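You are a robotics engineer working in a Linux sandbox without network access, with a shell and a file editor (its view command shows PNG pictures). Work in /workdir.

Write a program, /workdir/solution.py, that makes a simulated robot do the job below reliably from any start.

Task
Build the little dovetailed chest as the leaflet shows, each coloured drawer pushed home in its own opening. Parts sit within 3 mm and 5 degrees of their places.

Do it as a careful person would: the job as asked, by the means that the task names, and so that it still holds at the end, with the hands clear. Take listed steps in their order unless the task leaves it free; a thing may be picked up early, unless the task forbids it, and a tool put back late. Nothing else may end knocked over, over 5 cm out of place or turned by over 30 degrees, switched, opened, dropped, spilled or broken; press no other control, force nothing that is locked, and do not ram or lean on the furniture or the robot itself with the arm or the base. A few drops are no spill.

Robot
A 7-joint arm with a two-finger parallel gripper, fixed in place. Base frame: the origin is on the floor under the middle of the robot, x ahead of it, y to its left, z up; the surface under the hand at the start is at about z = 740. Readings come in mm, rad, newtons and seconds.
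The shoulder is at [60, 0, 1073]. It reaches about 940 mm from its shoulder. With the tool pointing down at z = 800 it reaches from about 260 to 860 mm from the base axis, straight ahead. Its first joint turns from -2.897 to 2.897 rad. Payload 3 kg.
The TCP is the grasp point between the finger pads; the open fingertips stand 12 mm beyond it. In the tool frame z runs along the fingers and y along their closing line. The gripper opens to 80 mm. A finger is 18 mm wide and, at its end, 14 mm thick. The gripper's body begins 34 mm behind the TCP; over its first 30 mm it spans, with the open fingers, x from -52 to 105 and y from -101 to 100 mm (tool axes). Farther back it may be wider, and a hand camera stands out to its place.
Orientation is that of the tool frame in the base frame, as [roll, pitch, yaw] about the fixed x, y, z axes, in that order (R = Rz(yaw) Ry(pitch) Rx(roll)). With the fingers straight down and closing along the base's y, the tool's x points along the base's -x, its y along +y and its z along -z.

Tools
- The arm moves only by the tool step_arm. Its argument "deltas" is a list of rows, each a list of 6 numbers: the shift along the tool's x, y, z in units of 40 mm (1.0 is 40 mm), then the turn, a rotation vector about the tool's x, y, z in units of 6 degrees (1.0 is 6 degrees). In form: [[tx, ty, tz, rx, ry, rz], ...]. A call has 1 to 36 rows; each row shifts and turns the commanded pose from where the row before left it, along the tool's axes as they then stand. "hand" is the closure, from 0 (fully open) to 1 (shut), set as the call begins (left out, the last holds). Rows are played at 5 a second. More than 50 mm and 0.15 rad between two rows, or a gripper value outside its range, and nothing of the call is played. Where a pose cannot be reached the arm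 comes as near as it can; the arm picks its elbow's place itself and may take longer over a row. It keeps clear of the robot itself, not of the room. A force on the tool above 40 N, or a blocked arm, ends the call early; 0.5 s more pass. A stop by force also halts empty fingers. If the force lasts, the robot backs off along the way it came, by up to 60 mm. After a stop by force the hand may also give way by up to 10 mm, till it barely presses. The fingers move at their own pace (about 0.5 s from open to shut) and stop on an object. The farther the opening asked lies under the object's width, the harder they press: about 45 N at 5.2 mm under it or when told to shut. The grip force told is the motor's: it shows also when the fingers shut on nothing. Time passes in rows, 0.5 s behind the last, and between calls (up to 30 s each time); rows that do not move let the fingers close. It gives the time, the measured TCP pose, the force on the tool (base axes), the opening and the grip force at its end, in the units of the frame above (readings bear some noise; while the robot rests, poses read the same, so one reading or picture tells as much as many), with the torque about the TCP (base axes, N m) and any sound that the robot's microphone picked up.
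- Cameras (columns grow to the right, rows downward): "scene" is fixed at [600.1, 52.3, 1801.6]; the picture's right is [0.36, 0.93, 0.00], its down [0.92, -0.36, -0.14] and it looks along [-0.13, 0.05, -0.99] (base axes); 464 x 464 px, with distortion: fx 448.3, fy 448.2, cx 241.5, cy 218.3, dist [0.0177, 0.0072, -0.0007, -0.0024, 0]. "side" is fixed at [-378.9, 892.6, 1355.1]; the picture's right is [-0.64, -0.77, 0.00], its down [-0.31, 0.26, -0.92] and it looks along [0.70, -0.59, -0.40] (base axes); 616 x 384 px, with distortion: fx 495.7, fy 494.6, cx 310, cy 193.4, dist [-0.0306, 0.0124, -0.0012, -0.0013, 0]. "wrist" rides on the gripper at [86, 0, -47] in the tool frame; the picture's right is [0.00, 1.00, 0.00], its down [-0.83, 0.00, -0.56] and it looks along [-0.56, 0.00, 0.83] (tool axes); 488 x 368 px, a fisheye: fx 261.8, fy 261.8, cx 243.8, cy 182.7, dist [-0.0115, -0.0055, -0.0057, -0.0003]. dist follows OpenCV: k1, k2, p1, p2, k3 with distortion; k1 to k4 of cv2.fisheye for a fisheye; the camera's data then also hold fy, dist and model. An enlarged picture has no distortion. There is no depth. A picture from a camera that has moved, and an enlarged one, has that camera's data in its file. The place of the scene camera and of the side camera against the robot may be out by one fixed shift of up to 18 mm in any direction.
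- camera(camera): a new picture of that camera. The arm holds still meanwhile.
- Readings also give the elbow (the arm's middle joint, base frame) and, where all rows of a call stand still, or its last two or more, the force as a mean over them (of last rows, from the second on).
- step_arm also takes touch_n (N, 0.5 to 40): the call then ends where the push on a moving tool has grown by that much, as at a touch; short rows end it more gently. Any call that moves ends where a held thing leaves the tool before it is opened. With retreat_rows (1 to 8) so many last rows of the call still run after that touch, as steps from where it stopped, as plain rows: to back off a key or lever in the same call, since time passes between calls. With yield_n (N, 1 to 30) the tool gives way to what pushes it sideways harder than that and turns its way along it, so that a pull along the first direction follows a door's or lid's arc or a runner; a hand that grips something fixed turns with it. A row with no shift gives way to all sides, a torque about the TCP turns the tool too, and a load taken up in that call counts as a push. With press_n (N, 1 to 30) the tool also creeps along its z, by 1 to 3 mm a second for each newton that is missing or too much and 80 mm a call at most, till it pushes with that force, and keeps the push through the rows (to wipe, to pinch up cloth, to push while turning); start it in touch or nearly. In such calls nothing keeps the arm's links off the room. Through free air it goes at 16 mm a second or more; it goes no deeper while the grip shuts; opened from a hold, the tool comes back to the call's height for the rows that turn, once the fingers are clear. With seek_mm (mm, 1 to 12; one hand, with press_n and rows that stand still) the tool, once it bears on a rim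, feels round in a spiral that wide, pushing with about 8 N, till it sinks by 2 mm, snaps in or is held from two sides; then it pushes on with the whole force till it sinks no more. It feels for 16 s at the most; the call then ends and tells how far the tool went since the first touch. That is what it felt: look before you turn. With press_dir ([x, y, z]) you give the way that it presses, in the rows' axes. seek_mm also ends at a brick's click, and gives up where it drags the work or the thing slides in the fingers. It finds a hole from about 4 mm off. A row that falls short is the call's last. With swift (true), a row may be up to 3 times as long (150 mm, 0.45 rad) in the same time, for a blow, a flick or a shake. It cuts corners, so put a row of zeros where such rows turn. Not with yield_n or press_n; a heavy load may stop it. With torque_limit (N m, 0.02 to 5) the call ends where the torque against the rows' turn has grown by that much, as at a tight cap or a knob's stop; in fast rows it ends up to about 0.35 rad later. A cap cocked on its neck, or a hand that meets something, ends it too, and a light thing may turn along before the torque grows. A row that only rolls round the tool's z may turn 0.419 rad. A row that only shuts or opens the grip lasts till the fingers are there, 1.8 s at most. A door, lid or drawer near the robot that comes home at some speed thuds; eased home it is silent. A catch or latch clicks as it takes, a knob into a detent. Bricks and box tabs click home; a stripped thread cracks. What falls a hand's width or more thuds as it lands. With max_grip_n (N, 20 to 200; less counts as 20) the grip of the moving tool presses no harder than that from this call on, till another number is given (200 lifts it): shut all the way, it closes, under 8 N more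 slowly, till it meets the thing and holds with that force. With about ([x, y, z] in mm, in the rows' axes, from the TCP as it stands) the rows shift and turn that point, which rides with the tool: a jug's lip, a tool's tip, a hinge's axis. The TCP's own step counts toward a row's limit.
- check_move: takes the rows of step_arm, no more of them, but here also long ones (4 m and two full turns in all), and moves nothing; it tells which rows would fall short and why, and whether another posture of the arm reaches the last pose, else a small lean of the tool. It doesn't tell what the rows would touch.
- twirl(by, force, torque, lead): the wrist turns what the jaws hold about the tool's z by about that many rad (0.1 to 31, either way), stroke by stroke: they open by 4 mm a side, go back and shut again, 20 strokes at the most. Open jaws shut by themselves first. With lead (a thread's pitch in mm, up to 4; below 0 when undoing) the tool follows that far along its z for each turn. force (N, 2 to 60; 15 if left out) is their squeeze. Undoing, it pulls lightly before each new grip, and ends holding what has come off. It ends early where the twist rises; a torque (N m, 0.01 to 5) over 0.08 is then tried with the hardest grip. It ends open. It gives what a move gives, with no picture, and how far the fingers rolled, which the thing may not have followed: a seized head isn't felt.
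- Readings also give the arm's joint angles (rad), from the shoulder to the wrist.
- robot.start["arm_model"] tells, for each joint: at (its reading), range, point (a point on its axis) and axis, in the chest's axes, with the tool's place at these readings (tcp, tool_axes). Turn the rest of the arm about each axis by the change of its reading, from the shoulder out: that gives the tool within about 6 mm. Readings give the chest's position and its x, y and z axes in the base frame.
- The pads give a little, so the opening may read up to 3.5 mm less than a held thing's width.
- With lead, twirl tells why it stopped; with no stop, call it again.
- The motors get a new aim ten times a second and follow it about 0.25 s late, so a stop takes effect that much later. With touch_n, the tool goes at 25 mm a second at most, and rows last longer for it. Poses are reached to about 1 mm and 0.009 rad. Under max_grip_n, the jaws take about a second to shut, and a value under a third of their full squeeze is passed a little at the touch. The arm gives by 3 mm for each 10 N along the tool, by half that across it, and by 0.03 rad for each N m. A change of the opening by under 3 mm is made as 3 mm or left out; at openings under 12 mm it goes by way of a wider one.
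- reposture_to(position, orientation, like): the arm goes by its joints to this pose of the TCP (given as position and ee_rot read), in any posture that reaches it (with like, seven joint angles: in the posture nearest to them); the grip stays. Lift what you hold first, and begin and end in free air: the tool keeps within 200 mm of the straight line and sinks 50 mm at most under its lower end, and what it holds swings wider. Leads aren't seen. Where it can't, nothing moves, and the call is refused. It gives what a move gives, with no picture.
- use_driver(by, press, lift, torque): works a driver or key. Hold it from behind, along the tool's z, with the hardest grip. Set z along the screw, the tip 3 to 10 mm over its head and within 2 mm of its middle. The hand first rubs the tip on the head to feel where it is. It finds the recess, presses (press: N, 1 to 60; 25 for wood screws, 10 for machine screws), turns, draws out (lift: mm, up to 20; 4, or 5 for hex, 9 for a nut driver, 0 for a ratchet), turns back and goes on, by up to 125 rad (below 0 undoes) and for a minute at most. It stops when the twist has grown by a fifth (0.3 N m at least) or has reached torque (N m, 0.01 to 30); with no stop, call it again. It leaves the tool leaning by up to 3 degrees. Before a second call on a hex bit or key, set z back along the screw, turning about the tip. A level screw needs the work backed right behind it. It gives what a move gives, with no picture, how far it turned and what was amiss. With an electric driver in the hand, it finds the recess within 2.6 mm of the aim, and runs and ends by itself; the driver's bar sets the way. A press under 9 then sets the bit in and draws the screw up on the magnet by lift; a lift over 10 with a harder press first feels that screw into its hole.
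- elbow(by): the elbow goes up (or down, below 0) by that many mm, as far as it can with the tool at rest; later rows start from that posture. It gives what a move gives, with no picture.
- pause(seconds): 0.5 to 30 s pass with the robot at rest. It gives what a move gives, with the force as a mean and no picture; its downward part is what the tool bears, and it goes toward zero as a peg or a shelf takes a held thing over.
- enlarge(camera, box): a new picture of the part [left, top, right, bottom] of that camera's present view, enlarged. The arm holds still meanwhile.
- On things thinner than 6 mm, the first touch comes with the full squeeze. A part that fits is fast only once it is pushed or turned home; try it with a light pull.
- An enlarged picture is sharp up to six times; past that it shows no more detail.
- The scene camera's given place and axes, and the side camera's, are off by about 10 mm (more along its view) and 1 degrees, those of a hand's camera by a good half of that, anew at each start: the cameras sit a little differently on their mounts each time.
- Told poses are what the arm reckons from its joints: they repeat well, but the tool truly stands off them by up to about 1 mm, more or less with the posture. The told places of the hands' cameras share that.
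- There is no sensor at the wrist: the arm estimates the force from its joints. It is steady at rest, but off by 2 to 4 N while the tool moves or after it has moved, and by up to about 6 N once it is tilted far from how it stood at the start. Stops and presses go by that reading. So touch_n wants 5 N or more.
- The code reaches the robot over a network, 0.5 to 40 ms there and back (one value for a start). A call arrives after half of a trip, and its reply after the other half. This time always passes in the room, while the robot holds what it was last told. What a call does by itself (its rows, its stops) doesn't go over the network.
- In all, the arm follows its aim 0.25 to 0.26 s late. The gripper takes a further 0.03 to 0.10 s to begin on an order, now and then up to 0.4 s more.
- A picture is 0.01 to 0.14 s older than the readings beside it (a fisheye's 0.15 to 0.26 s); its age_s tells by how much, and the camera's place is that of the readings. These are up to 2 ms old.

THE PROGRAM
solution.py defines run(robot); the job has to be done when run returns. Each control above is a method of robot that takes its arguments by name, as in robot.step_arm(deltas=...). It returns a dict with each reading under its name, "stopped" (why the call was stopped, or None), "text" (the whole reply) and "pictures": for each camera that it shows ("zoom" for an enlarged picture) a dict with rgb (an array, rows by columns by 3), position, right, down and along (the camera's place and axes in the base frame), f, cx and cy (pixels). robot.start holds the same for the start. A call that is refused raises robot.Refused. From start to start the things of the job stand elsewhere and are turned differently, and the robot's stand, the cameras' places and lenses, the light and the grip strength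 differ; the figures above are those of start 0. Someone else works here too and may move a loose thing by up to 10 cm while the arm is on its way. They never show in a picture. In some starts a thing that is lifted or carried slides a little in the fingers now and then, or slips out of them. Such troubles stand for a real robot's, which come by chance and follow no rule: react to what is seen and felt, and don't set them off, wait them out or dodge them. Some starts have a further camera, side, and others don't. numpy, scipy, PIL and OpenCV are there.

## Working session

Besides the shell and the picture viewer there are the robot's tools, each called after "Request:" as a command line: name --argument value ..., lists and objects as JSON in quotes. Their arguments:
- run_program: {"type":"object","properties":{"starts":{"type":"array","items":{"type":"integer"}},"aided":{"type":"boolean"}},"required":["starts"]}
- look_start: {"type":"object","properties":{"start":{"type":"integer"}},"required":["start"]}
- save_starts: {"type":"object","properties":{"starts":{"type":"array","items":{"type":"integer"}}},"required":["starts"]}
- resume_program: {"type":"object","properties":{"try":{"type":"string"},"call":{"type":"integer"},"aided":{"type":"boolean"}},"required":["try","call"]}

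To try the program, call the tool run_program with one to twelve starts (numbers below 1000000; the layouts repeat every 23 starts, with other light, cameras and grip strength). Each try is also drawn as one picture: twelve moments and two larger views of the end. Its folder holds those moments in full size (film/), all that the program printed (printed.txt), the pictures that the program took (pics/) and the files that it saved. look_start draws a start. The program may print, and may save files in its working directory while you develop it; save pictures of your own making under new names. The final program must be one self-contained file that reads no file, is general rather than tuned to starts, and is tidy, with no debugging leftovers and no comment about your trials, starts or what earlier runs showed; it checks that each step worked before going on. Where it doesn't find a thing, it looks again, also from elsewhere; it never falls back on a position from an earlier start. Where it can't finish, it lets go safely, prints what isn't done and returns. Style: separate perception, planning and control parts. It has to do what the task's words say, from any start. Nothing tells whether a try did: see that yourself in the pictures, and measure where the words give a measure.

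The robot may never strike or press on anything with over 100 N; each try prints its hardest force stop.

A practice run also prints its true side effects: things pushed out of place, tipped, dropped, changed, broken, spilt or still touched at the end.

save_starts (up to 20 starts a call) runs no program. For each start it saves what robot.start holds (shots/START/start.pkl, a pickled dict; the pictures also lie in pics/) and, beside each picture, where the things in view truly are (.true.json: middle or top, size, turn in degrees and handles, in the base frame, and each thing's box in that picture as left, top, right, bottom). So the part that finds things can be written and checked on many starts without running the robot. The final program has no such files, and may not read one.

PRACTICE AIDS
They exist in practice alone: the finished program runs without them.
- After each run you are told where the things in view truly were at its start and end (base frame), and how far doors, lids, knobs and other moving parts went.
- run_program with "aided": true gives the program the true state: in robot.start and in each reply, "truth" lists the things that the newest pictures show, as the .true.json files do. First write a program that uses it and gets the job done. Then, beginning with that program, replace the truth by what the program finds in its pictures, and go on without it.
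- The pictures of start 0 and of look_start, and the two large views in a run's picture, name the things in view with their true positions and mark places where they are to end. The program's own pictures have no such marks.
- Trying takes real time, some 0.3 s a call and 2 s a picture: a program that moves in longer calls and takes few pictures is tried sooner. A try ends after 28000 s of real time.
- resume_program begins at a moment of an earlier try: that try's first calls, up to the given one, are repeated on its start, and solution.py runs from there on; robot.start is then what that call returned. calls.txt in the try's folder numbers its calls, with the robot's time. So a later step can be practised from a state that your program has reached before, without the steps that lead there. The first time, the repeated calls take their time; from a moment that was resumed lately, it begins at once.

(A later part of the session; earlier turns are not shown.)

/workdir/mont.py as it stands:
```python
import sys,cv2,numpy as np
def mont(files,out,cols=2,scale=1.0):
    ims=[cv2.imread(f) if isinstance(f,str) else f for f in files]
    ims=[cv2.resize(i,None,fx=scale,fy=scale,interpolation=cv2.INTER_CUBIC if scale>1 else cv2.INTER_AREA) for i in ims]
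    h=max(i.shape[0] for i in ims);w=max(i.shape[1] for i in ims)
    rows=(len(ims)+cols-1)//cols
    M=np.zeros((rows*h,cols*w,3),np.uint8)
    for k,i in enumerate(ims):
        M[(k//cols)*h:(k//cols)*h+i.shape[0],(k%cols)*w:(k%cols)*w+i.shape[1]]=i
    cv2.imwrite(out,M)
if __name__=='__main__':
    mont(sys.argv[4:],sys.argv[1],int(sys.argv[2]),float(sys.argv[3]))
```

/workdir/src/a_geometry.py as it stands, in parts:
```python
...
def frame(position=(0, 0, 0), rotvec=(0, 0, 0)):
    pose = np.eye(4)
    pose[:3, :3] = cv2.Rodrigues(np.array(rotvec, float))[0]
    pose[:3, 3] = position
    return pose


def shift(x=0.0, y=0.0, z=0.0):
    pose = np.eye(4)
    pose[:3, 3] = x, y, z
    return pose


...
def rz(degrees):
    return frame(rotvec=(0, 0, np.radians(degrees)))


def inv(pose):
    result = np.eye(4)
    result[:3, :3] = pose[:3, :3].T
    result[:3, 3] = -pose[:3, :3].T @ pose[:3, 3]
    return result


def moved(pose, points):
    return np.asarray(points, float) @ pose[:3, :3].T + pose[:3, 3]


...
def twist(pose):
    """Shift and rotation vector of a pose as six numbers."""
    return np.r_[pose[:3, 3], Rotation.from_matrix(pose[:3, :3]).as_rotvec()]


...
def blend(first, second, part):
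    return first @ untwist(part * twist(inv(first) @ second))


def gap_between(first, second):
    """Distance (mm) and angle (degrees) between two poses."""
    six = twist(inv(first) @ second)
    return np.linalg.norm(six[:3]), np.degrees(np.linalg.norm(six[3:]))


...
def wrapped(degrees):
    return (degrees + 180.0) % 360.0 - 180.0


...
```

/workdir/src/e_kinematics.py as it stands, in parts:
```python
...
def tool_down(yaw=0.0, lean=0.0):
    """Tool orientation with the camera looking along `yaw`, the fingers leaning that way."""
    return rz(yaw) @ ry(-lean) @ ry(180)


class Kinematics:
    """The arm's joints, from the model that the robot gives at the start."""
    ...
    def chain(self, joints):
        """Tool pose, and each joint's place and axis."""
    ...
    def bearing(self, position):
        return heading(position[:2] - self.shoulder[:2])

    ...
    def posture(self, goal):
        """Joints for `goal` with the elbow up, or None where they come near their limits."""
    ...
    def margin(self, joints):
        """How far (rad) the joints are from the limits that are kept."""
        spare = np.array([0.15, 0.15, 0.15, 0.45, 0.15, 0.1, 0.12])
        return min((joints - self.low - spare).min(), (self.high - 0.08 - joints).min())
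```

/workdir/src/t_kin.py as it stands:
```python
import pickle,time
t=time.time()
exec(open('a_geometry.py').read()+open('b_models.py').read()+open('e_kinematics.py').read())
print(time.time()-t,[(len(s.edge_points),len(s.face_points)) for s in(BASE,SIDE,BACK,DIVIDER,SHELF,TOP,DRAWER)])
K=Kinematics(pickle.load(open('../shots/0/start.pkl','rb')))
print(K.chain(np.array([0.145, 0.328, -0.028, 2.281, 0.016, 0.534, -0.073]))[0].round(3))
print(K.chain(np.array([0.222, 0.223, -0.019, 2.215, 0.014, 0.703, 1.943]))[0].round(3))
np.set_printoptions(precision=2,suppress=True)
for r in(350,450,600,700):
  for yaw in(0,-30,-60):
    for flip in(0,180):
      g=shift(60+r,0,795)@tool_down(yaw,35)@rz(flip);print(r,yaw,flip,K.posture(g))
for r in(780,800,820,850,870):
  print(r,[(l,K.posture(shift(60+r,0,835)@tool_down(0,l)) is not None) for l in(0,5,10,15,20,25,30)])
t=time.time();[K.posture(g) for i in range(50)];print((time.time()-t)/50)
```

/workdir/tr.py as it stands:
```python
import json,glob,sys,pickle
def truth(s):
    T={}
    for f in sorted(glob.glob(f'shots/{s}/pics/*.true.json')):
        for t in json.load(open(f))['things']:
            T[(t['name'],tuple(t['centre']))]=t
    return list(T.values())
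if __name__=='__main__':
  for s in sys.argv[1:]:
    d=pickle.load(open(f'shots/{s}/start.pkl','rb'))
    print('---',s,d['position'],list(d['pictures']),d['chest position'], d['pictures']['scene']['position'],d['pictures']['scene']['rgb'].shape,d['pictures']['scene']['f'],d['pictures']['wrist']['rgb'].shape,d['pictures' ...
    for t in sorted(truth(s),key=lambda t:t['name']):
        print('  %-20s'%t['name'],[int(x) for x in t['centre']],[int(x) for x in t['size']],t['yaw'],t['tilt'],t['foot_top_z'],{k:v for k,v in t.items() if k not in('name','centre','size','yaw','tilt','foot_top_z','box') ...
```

```bash
cd /workdir && cat > build.sh <<'E'
#!/bin/bash
# build.sh [dev files...]  -> solution.py
cd /workdir; cat src/[a-s]_*.py "$@" > solution.py; python3 -m py_compile solution.py
E
chmod +x build.sh; mv src/t_kin.py dev/; cat > dev/lib.py <<'E'
import glob,sys,pickle,json,time
sys.path.insert(0,'/workdir')
for _f in sorted(glob.glob('/workdir/src/[a-s]_*.py')):
    exec(compile(open(_f).read(),_f,'exec'))
from tr import truth
from mont import mont
np.set_printoptions(precision=2,suppress=True,linewidth=170)
def start_of(s): return pickle.load(open(f'/workdir/shots/{s}/start.pkl','rb'))
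E
cat > dev/t1.py <<'E'
exec(open('/workdir/dev/lib.py').read())
K=Kinematics(start_of(0)); print(K.low,K.high,K.shoulder)
for lean in (20,30,35,45):
  for flip in (0,180):
    print('lean',lean,'flip',flip)
    for r in (320,360,400,440,480,560,640):
        row=''
        for d in range(-180,181,15):
            g=shift(60+r,0,795)@tool_down(d,lean)@rz(flip)
            q=K.posture(g)
            row+='  . ' if q is None else '%3d '%min(99,100*K.margin(q))
        print(r,row)
for s in range(23):
    T={t['name']:t for t in truth(s)}
    K=Kinematics(start_of(s))
    if 'chest base' not in T: continue
    b=np.array(T['chest base']['centre']);L=T['chest leaflet'];lp=np.array(L['centre'])
    M=shift(*lp)@rz(L['yaw'])
    c=start_of(s)['pictures']['scene'];hit=np.array(c['position'])+np.array(c['along'])*(740-c['position'][2])/c['along'][2]
    print(s,'r',round(np.linalg.norm(b[:2]-K.shoulder[:2])),'bear',round(K.bearing(b)),'scene bear',round(K.bearing(hit)),'base in leaflet',moved(inv(M),b)[:2].round(),'leaf normal-bearing',round(wrapped(L['yaw']+90-K.bearing(b))),'front',round(wrapped(T['chest base']['yaw']+90-K.bearing(b))), 'sh',K.shoulder.round())
E
python3 dev/t1.py
```

```text
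[-2.86 -1.73 -2.86  0.1  -2.86 -0.58 -3.65] [2.86 1.73 2.86 3.04 2.86 3.12 2.08] [  60.     0.1 1072.9]
lean 20 flip 0
320  22  22  16   .   .   .   .   .   .   .   .   .   .   .   .  22  13  12  12  14  16  19  21  22  22 
360  35  26  13   .   .   .   .   .   .   .  21   .   .   .  22  35  21  21  22  25  28  31  33  35  35 
400  38  24  11   .   .   .   .   .   .   .  13  10   8  10  13  32  30  31  33  36  40  43  46  47  38 
440  38  23   8   .   .   .   .   .   .  16  26  19  16  19  26  36  38  41  44  48  52  56  59  53  38 
480  38  22   6   .   .   .   .   .  10  33  35  26  24  26  35  45  48  52  56  61  66  70  70  54  38 
560  38  20   2   .   .   .   .  11  33  60  50  41  39  41  50  63  72  77  83  89  95  92  74  56  38 
640  38  18   .   .   .   .   2  24  48  76  64  57  54  57  64  76  89  96  94  91  88  85  78  58  38 
lean 20 flip 180
320  22  22  21  19  16  14  12  12  13  29   .   .   .   .   .  32  13  12  12  14  16  19  21  22  22 
360  35  35  33  31  28  25  22  21  21  35   .   .   .   .  22  35  21  21  22  25  28  31  33  35  35 
400  48  47  46  43  40  36  33  31  30  32  13  10   8   .   .  32  30  31  33  36  40  43  46  47  48 
440  62  61  59  56  52  48  44  41  38  36  26  19  16   .   .  36  38  41  44  48  52  56  59  61  62 
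480  76  75  73  70  66  61  56  52  48  45  35  26  24   .   .  45  48  52  56  61  66  70  73  75  76 
560  99  99  99  99  95  89  83  77  72  62  50  41  38   .   .  24  52  73  83  89  95  99  99  99  99 
640  80  80  82  85  88  91  94  96  89  76  64  57  38   .   .   8  37  61  82  91  88  85  82  80  80 
lean 30 flip 0
320  35  29  20   .   .   .   .   .   .   .   .   .   .   .   .   1  13  14  16  20  25  29  32  34  35 
360  38  28  17   .   .   .   .   .   .   .   .   .   .   .   .   .  23  24  27  31  36  41  45  47  38 
400  38  26  15   .   .   .   .   .   .   .   .   .   .   .   .  28  32  34  38  43  48  54  58  50  38 
440  38  25  12   .   .   .   .   .   .   .   4   .   .   .   4  39  42  44  49  55  61  67  64  51  38 
480  38  24  10   .   .   .   .   .   .   .   9   .   .   .   9  40  52  55  61  68  75  79  66  52  38 
560  38  22   5   .   .   .   .   .   .  16  27  15  11  15  27  52  73  79  87  96  99  86  71  55  38 
640  38  19   0   .   .   .   .   3  20  43  44  31  27  31  44  64  87  94  91  86  81  75  71  57  38 
lean 30 flip 180
320  35  34  32  29  25  20  16  14  13  25   .   .   .   .   .  27  13  14  16  20  25  29  32  34  35 
360  48  47  45  41  36  31  27  24  23   6   .   .   .   .   .  13  23  24  27  31  36  41  45  47  48 
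400  62  61  58  54  48  43  38  34  32  41   .   .   .   .   .  41  32  34  38  43  48  54  58  61  62 
440  76  75  72  67  61  55  49  44  42  39   4   .   .   .   .  39  42  44  49  55  61  67  72  75  76 
480  91  90  86  81  75  68  61  55  52  40   9   .   .   .   .  40  52  55  61  68  75  81  86  90  91 
560  91  92  94  97  99  96  87  79  73  52  27  15  11   .   .  52  73  79  87  96  99  97  94  92  91 
640  66  67  71  75  81  86  91  94  87  64  44  31  27   .   .  41  64  82  91  86  81  75  71  67  66 
lean 35 flip 0
320  38  30  22   .   .   .   .   .   .   .   .   .   .   .   .  11  12  15  19  24  29  34  38  40  38 
360  38  28  19   .   .   .   .   .   .   .   .   .   .   .   .   .  23  25  29  35  41  46  51  48  38 
400  38  27  16   .   .   .   .   .   .   .   .   .   .   .   .   .  33  35  40  46  53  59  60  49  38 
440  38  26  14   .   .   .   .   .   .   .   .   .   .   .   .  40  43  46  51  58  66  73  63  51  38 
480  38  24  11   .   .   .   .   .   .   .   0   .   .   .   0  40  53  57  63  71  80  77  65  52  38 
560  38  22   6   .   .   .   .   .   .   .  15   2   .   2  15  49  74  81  89  99  97  85  70  54  38 
640  38  19   0   .   .   .   .   .   6  24  33  18  13  18  33  60  87  92  88  83  76  70  63  53  38 
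lean 35 flip 180
320  41  40  38  34  29  24  19  15  12  22   .   .   .   .   .  22  12  15  19  24  29  34  38  40  41 
360  55  54  51  46  41  35  29  25  23   7   .   .   .   .   .  14  23  25  29  35  41  46  51  54  55 
400  69  67  64  59  53  46  40  35  33  31   .   .   .   .   .  38  33  35  40  46  53  59  64  67  69 
440  83  82  78  73  66  58  51  46  43  43   .   .   .   .   .  43  43  46  51  58  66  73  78  82  83 
480  99  98  94  87  80  71  63  57  53  41   0   .   .   .   .  40  53  57  63  71  80  87  94  98  99 
560  85  86  89  93  97  99  89  81  74  48  14   2   .   .   .  49  74  81  90  99  97  93  89  86  85 
640  49  53  63  70  76  83  88  92  87  60  33  18  13   .   .  60  78  91  88  83  76  70  63  53  49 
lean 45 flip 0
320  38  31  24   .   .   .   .   .   .   .   .   .   .   .   .  12  12  17  24  31  38  45  50  46  38 
360  38  29  21   .   .   .   .   .   .   .   .   .   .   .   .   .  22  28  34  42  50  57  55  47  38 
400  38  28  18   .   .   .   .   .   .   .   .   .   .   .   .   .  33  38  45  54  63  66  58  48  38 
440  38  26  15   .   .   .   .   .   .   .   .   .   .   .   .   5  43  49  57  66  76  70  61  50  38 
480  38  25  13   .   .   .   .   .   .   .   .   .   .   .   .  41  54  60  69  79  83  74  64  51  38 
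560  38  22   6   .   .   .   .   .   .   .   .   .   .   .   .  42  76  84  95  95  89  83  70  54  38 
640   .   .   .   .   .   .   .   .   .   .  14   .   .   .  14  55  88  88  83  76  66  53  27   .   . 
lean 45 flip 180
320  54  53  50  45  38  31  24  17  12  12   .   .   .   .   .  12  12  17  24  31  38  45  50  53  54 
360  68  67  63  57  50  42  34  28  22  33   .   .   .   .   .  33  22  28  34  42  50  57  63  67  68 
400  83  81  77  71  63  54  45  38  33  32   .   .   .   .   .  39  33  38  45  54  63  71  77  81  83 
440  99  97  92  85  76  66  57  49  43  48   .   .   .   .   .  48  43  49  57  66  76  85  92  97  99 
480  94  95  97  99  90  79  69  60  54  53   .   .   .   .   .  53  54  60  69  79  90  99  97  95  94 
560  72  73  77  83  89  95  95  84  76  42   .   .   .   .   .  42  76  84  95  95  89  82  77  73  72 
640   .   .  27  53  66  76  83  88  88  55  14   .   .   .   .  55  88  88  83  75  66  53  27   .   . 
0 r 534 bear 7 scene bear 15 base in leaflet [  62. -239.] leaf normal-bearing -5 front -127 sh [  60.    0. 1073.]Traceback (most recent call last):
  File "/workdir/dev/t1.py", line 17, in <module>
    b=np.array(T['chest base']['centre']);L=T['chest leaflet'];lp=np.array(L['centre'])
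                                            ~^^^^^^^^^^^^^^^^^
KeyError: 'chest leaflet'
```

```bash
cd /workdir && cat > dev/t1.py <<'E'
exec(open('/workdir/dev/lib.py').read())
for s in range(23):
    T={t['name']:t for t in truth(s)}
    K=Kinematics(start_of(s))
    if 'chest base' not in T: print(s,list(T)); continue
    b=np.array(T['chest base']['centre'])
    c=start_of(s)['pictures']['scene'];hit=np.array(c['position'])+np.array(c['along'])*(740-c['position'][2])/c['along'][2]
    print(s,'r',round(np.linalg.norm(b[:2]-K.shoulder[:2])),'bear',round(K.bearing(b)),'scene bear',round(K.bearing(hit)),'r',round(np.linalg.norm(hit[:2]-K.shoulder[:2])),'back dir',round(wrapped(T['chest base']['yaw']+90-K.bearing(b))),end=' ')
    bs=[wrapped(K.bearing(np.array(t['centre']))-K.bearing(hit)) for t in T.values() if 'chest' in t['name'] or 'brad' in t['name']]
    print('spread',round(min(bs)),round(max(bs)),end=' ')
    if 'chest leaflet' in T:
        L=T['chest leaflet'];lp=np.array(L['centre']);M=shift(*lp)@rz(L['yaw'])
        print('base in leaflet',moved(inv(M),b)[:2].round(),'leaf normal-bearing',round(wrapped(L['yaw']+90-K.bearing(b))),end='')
    print()
E
python3 dev/t1.py
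```

```text
0 r 534 bear 7 scene bear 15 r 413 back dir -127 spread -51 41 base in leaflet [  62. -239.] leaf normal-bearing -5
1 r 498 bear 21 scene bear 24 r 475 back dir 44 spread -42 33 
2 r 569 bear 68 scene bear 77 r 515 back dir -87 spread -48 25 
3 r 524 bear 59 scene bear 63 r 468 back dir -179 spread -47 34 
4 r 493 bear 62 scene bear 69 r 479 back dir 67 spread -49 32 
5 r 658 bear 57 scene bear 56 r 573 back dir -15 spread -35 33 
6 r 599 bear 10 scene bear 12 r 499 back dir 68 spread -41 41 base in leaflet [ -16. -211.] leaf normal-bearing -12
7 r 596 bear 14 scene bear 15 r 483 back dir -28 spread -44 40 
8 r 641 bear 57 scene bear 54 r 525 back dir 151 spread -35 38 
9 r 601 bear 58 scene bear 58 r 666 back dir 106 spread -40 29 
10 r 573 bear -22 scene bear -16 r 501 back dir 85 spread -51 34 
11 r 588 bear 58 scene bear 66 r 528 back dir -87 spread -43 27 
12 r 707 bear 59 scene bear 63 r 602 back dir -65 spread -38 27 
13 r 652 bear 61 scene bear 60 r 608 back dir -40 spread -34 35 
14 r 569 bear 27 scene bear 36 r 517 back dir 80 spread -48 27 base in leaflet [  54. -239.] leaf normal-bearing -24
15 r 480 bear 28 scene bear 34 r 476 back dir -108 spread -55 23 
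16 r 657 bear 8 scene bear 13 r 577 back dir 133 spread -42 37 
17 r 591 bear 31 scene bear 42 r 477 back dir 112 spread -56 22 
18 r 624 bear 54 scene bear 59 r 524 back dir 27 spread -46 33 
19 r 520 bear 7 scene bear 9 r 310 back dir -103 spread -53 50 
20 r 515 bear 35 scene bear 36 r 570 back dir -142 spread -42 24 
21 r 633 bear 65 scene bear 72 r 504 back dir -116 spread -33 25 
22 r 590 bear 66 scene bear 74 r 558 back dir 97 spread -44 28 
```

```bash
cd /workdir && cat > dev/x_collect.py <<'E'


def run(robot):
    K = Kinematics(robot.start)
    state = {}
    def note(r):
        P = frame(r["position"]); P[:3, :3] = Rotation.from_euler("xyz", r["ee_rot"]).as_matrix()
        state["P"], state["q"] = P, np.array(r["joint angles"])
    note(robot.start)
    def glide(way):
        rows, at = [], state["P"]
        for goal in way:
            d, a = gap_between(at, goal)
            n = int(np.ceil(max(d / 48, a / 8.3, 1))); s = at
            for k in range(1, n + 1):
                nx = blend(s, goal, k / n); six = twist(inv(at) @ nx); at = nx
                rows.append([*(six[:3] / 40), *(np.degrees(six[3:]) / 6)])
        rows += [[0.0] * 6] * 2
        while rows:
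            r = robot.step_arm(deltas=rows[:36]); rows = rows[36:]; note(r)
        print("reached", np.round(gap_between(state["P"], way[-1]), 2), r["t"], r["stopped"], state["q"])
    def travel(goal):
        q0, q1 = state["q"], K.posture(goal)
        print("plan", q1.round(3))
        d, a = gap_between(state["P"], goal)
        n = int(max(abs(q1 - q0).max() / 0.13, d / 42, 1)) + 1
        glide([K.chain(q0 + (q1 - q0) * k / n)[0] for k in range(1, n)] + [goal])
    c = robot.start["pictures"]["scene"]
    hit = np.array(c["position"]) + np.array(c["along"]) * (740 - c["position"][2]) / c["along"][2]
    b0 = K.bearing(hit) - 5
    order = (-30, 0, 30) if K.bearing(state["P"][:3, 3]) < b0 else (30, 0, -30)
    glide([shift(0, 0, max(0, 1100 - state["P"][2, 3])) @ state["P"]])
    tools = []
    for db in order:
        goal = shift(*K.shoulder[:2], 0) @ rz(b0 + db) @ shift(550, 0, 1145) @ tool_down(0, -15)
        travel(goal)
        robot.camera(camera="wrist")
        for box in ([0, 0, 488, 368], [0, 0, 260, 260], [114, 0, 374, 260], [228, 0, 488, 260]):
            z = robot.enlarge(camera="wrist", box=box)["pictures"]["zoom"]
            print(box, z["rgb"].shape, z["f"], z["cx"], z["cy"], z["along"], z["right"])
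E
./build.sh dev/x_collect.py
```

```text
(no output)
```

Request:
run_program --starts '[0]' --aided true

```text
start 0: the program ran to its end; ended at 9 s after 19 calls; force stops 0; side effects: none; picture: runs/011_start0/film.png
truly, at the start (base frame, mm): chest base middle [590.0, 64.0, 753.0], turned 150.0 degrees; chest side middle [592.0, 469.0, 803.0], turned 76.0 degrees; chest side middle [576.0, 407.0, 803.0], turned -104.0 degrees; chest back panel middle [491.0, 444.0, 791.0], turned -104.0 degrees; chest divider middle [376.0, 349.0, 772.0], turned -104.0 degrees; chest shelf middle [386.0, 478.0, 772.0], turned 25.0 degrees; chest top middle [564.0, 293.0, 768.0], turned -90.0 degrees; red brad drawer middle [617.0, -244.0, 769.0], turned 167.0 degrees; yellow brad drawer middle [449.0, -117.0, 769.0], turned 22.0 degrees; blue brad drawer middle [463.0, -297.0, 766.0], turned -112.0 degrees; green brad drawer middle [601.0, -120.0, 769.0], turned -175.0 degrees; drawer board middle [499.0, -184.0, 745.0], turned -100.0 degrees; carcase board middle [482.0, 400.0, 751.0], turned -104.0 degrees; chest leaflet middle [827.0, 134.0, 873.0], turned -88.0 degrees
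truly, at the end (base frame, mm): chest base middle [590.0, 64.0, 753.0], turned 150.0 degrees; chest side middle [592.0, 469.0, 803.0], turned 76.0 degrees; chest side middle [576.0, 407.0, 803.0], turned -104.0 degrees; chest back panel middle [491.0, 444.0, 791.0], turned -104.0 degrees; chest divider middle [376.0, 349.0, 772.0], turned -104.0 degrees; chest shelf middle [386.0, 478.0, 772.0], turned 25.0 degrees; chest top middle [564.0, 293.0, 768.0], turned -90.0 degrees; red brad drawer middle [617.0, -244.0, 769.0], turned 167.0 degrees; yellow brad drawer middle [449.0, -117.0, 769.0], turned 22.0 degrees; blue brad drawer middle [463.0, -297.0, 766.0], turned -112.0 degrees; green brad drawer middle [601.0, -120.0, 769.0], turned -175.0 degrees; drawer board middle [499.0, -184.0, 745.0], turned -100.0 degrees
reached [0.9  0.11] 1.5 None [ 0.209 -0.588  0.01   2.562  0.005  1.168  0.22 ]
plan [ 0.698  0.14  -0.     1.659  0.     1.604 -0.   ]
reached [0.46 0.1 ] 3.9 None [ 0.466  0.143  0.25   1.662 -0.03   1.602  0.023]
[0, 0, 488, 368] (488, 488, 3) 113.8 243.8 243.8 [ 0.2525  0.2128 -0.9439] [-0.6414  0.7672  0.0014]
[0, 0, 260, 260] (488, 488, 3) 186.6 400.0 400.0 [ 0.2525  0.2128 -0.9439] [-0.6414  0.7672  0.0014]
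[114, 0, 374, 260] (488, 488, 3) 355.9 243.3 355.7 [ 0.2525  0.2128 -0.9439] [-0.6413  0.7673  0.0014]
[228, 0, 488, 260] (488, 488, 3) 186.6 87.7 399.9 [ 0.2526  0.2129 -0.9439] [-0.6413  0.7673  0.0014]
plan [ 0.174  0.14  -0.     1.659  0.     1.604 -0.   ]
reached [1.26 0.1 ] 6.2 None [ 0.173  0.141 -0.002  1.656  0.     1.606  0.   ]
[0, 0, 488, 368] (488, 488, 3) 113.8 243.8 243.8 [ 0.3249  0.0563 -0.9441] [-0.1706  0.9853 -0.    ]
[0, 0, 260, 260] (488, 488, 3) 186.6 400.0 400.0 [ 0.3249  0.0563 -0.9441] [-0.1706  0.9853 -0.    ]
[114, 0, 374, 260] (488, 488, 3) 355.9 243.3 355.7 [ 0.3249  0.0563 -0.9441] [-0.1707  0.9853 -0.    ]
[228, 0, 488, 260] (488, 488, 3) 186.6 87.7 399.9 [ 0.3249  0.0563 -0.9441] [-0.1707  0.9853 -0.    ]
plan [-0.349  0.14  -0.     1.659  0.     1.604 -0.   ]
reached [0.76 0.27] 8.7 None [-0.117  0.145 -0.251  1.656  0.031  1.609 -0.026]
[0, 0, 488, 368] (488, 488, 3) 113.8 243.8 243.8 [ 0.307  -0.109  -0.9455] [0.3418 0.9398 0.0027]
[0, 0, 260, 260] (488, 488, 3) 186.6 400.0 400.0 [ 0.307  -0.109  -0.9455] [0.3418 0.9398 0.0026]
[114, 0, 374, 260] (488, 488, 3) 355.9 243.3 355.7 [ 0.307  -0.109  -0.9455] [0.3418 0.9398 0.0026]
[228, 0, 488, 260] (488, 488, 3) 186.6 87.7 399.9 [ 0.307  -0.109  -0.9455] [0.3417 0.9398 0.0026]
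```

```bash
cd /workdir && ls runs/011_start0/pics/*.png | tail -15 | xargs python3 mont.py v/a.png 5 0.8
```

```text
(no output)
```

View /workdir/v/a.png

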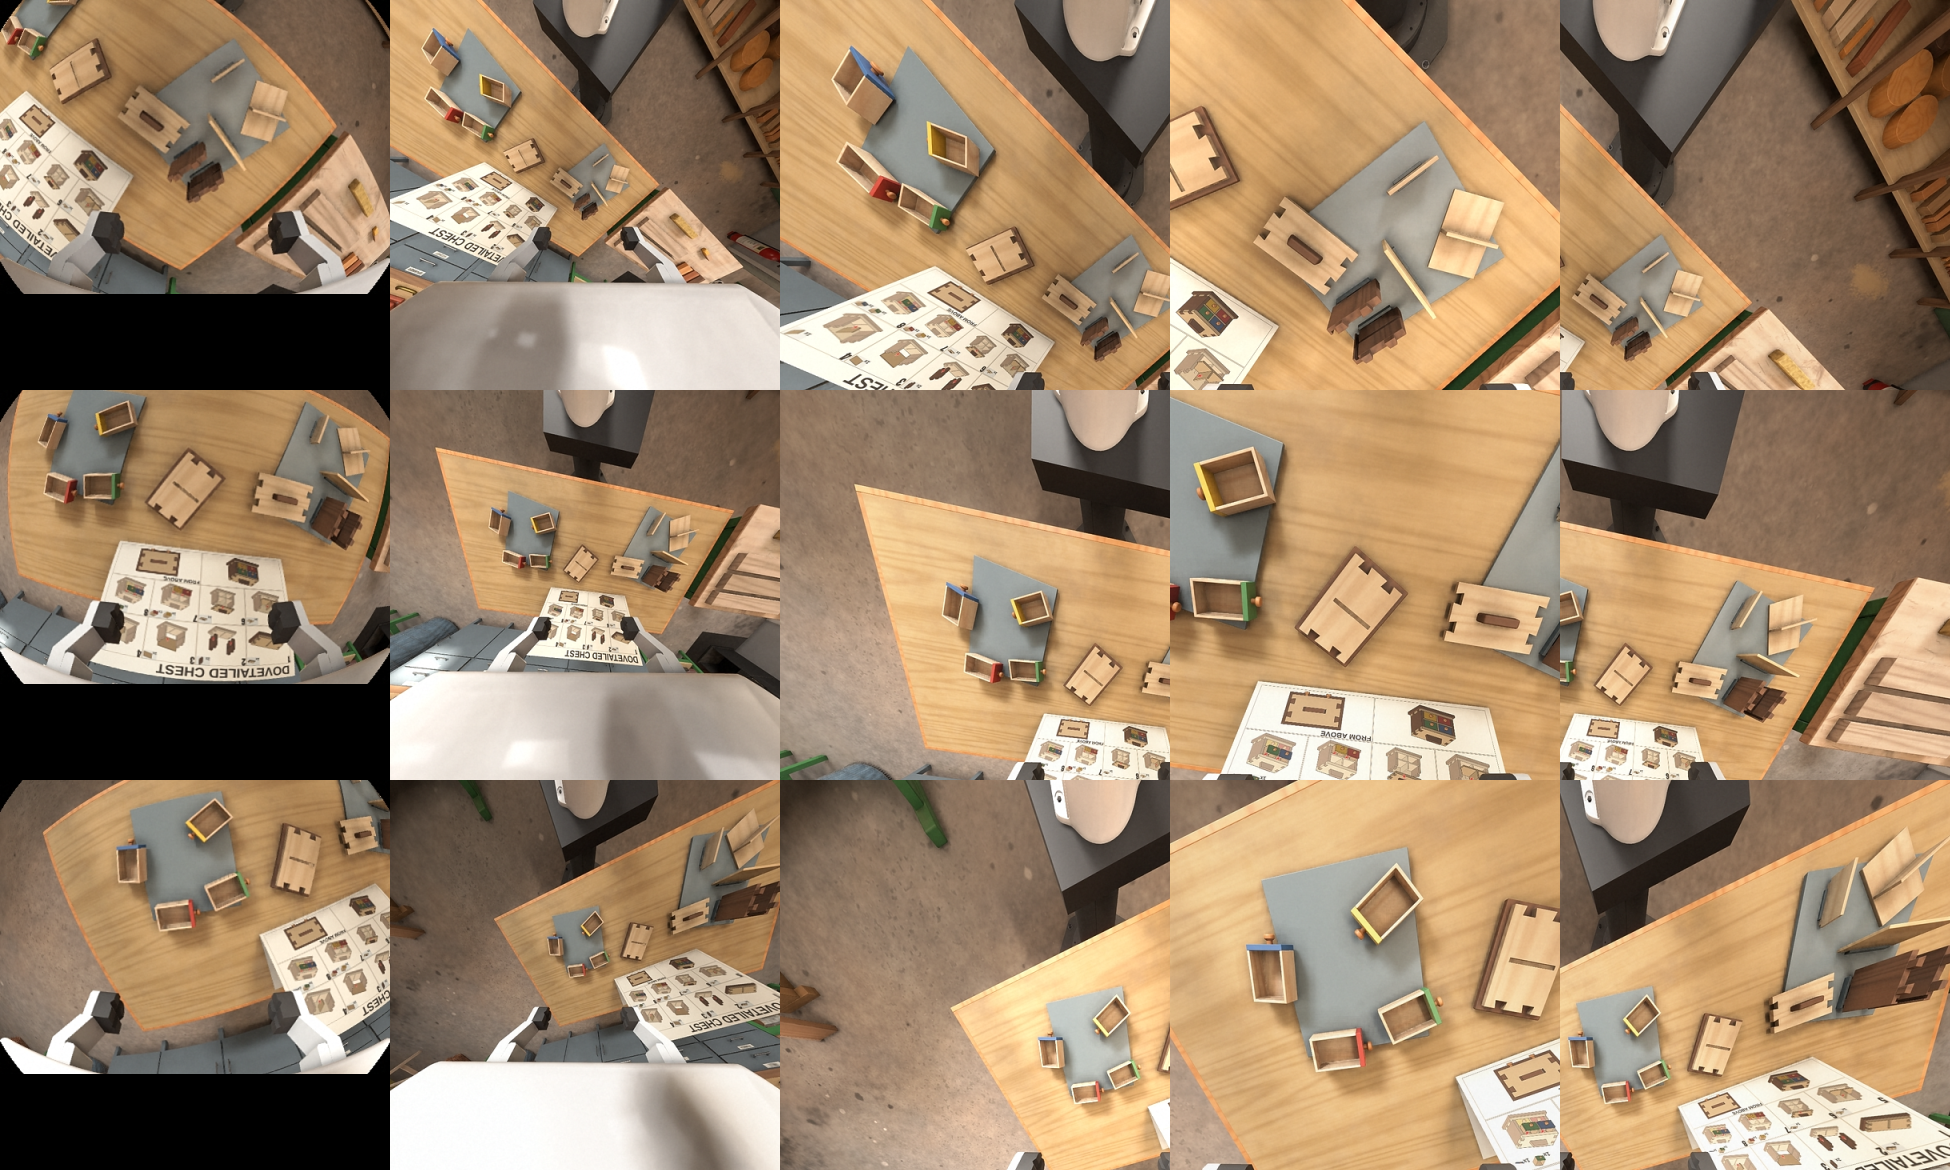

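```bash
cd /workdir && python3 - <<'E'
s=open('dev/x_collect.py').read()
s=s[:s.index('        robot.camera(')]+'''        z = robot.enlarge(camera="wrist", box=[100, 0, 388, 270])["pictures"]["zoom"]
        tools.append((state["P"], z))
        if db == 0:
            robot.enlarge(camera="wrist", box=[134, 170, 354, 360])
    import pickle
    pickle.dump((robot.start, tools), open("survey.pkl", "wb"))
'''
s=s.replace('print("plan", q1.round(3))','pass').replace('print("reached"','0 and print("reached"')
open('dev/x_collect.py','w').write(s)
E
./build.sh dev/x_collect.py
```

```text
(no output)
```

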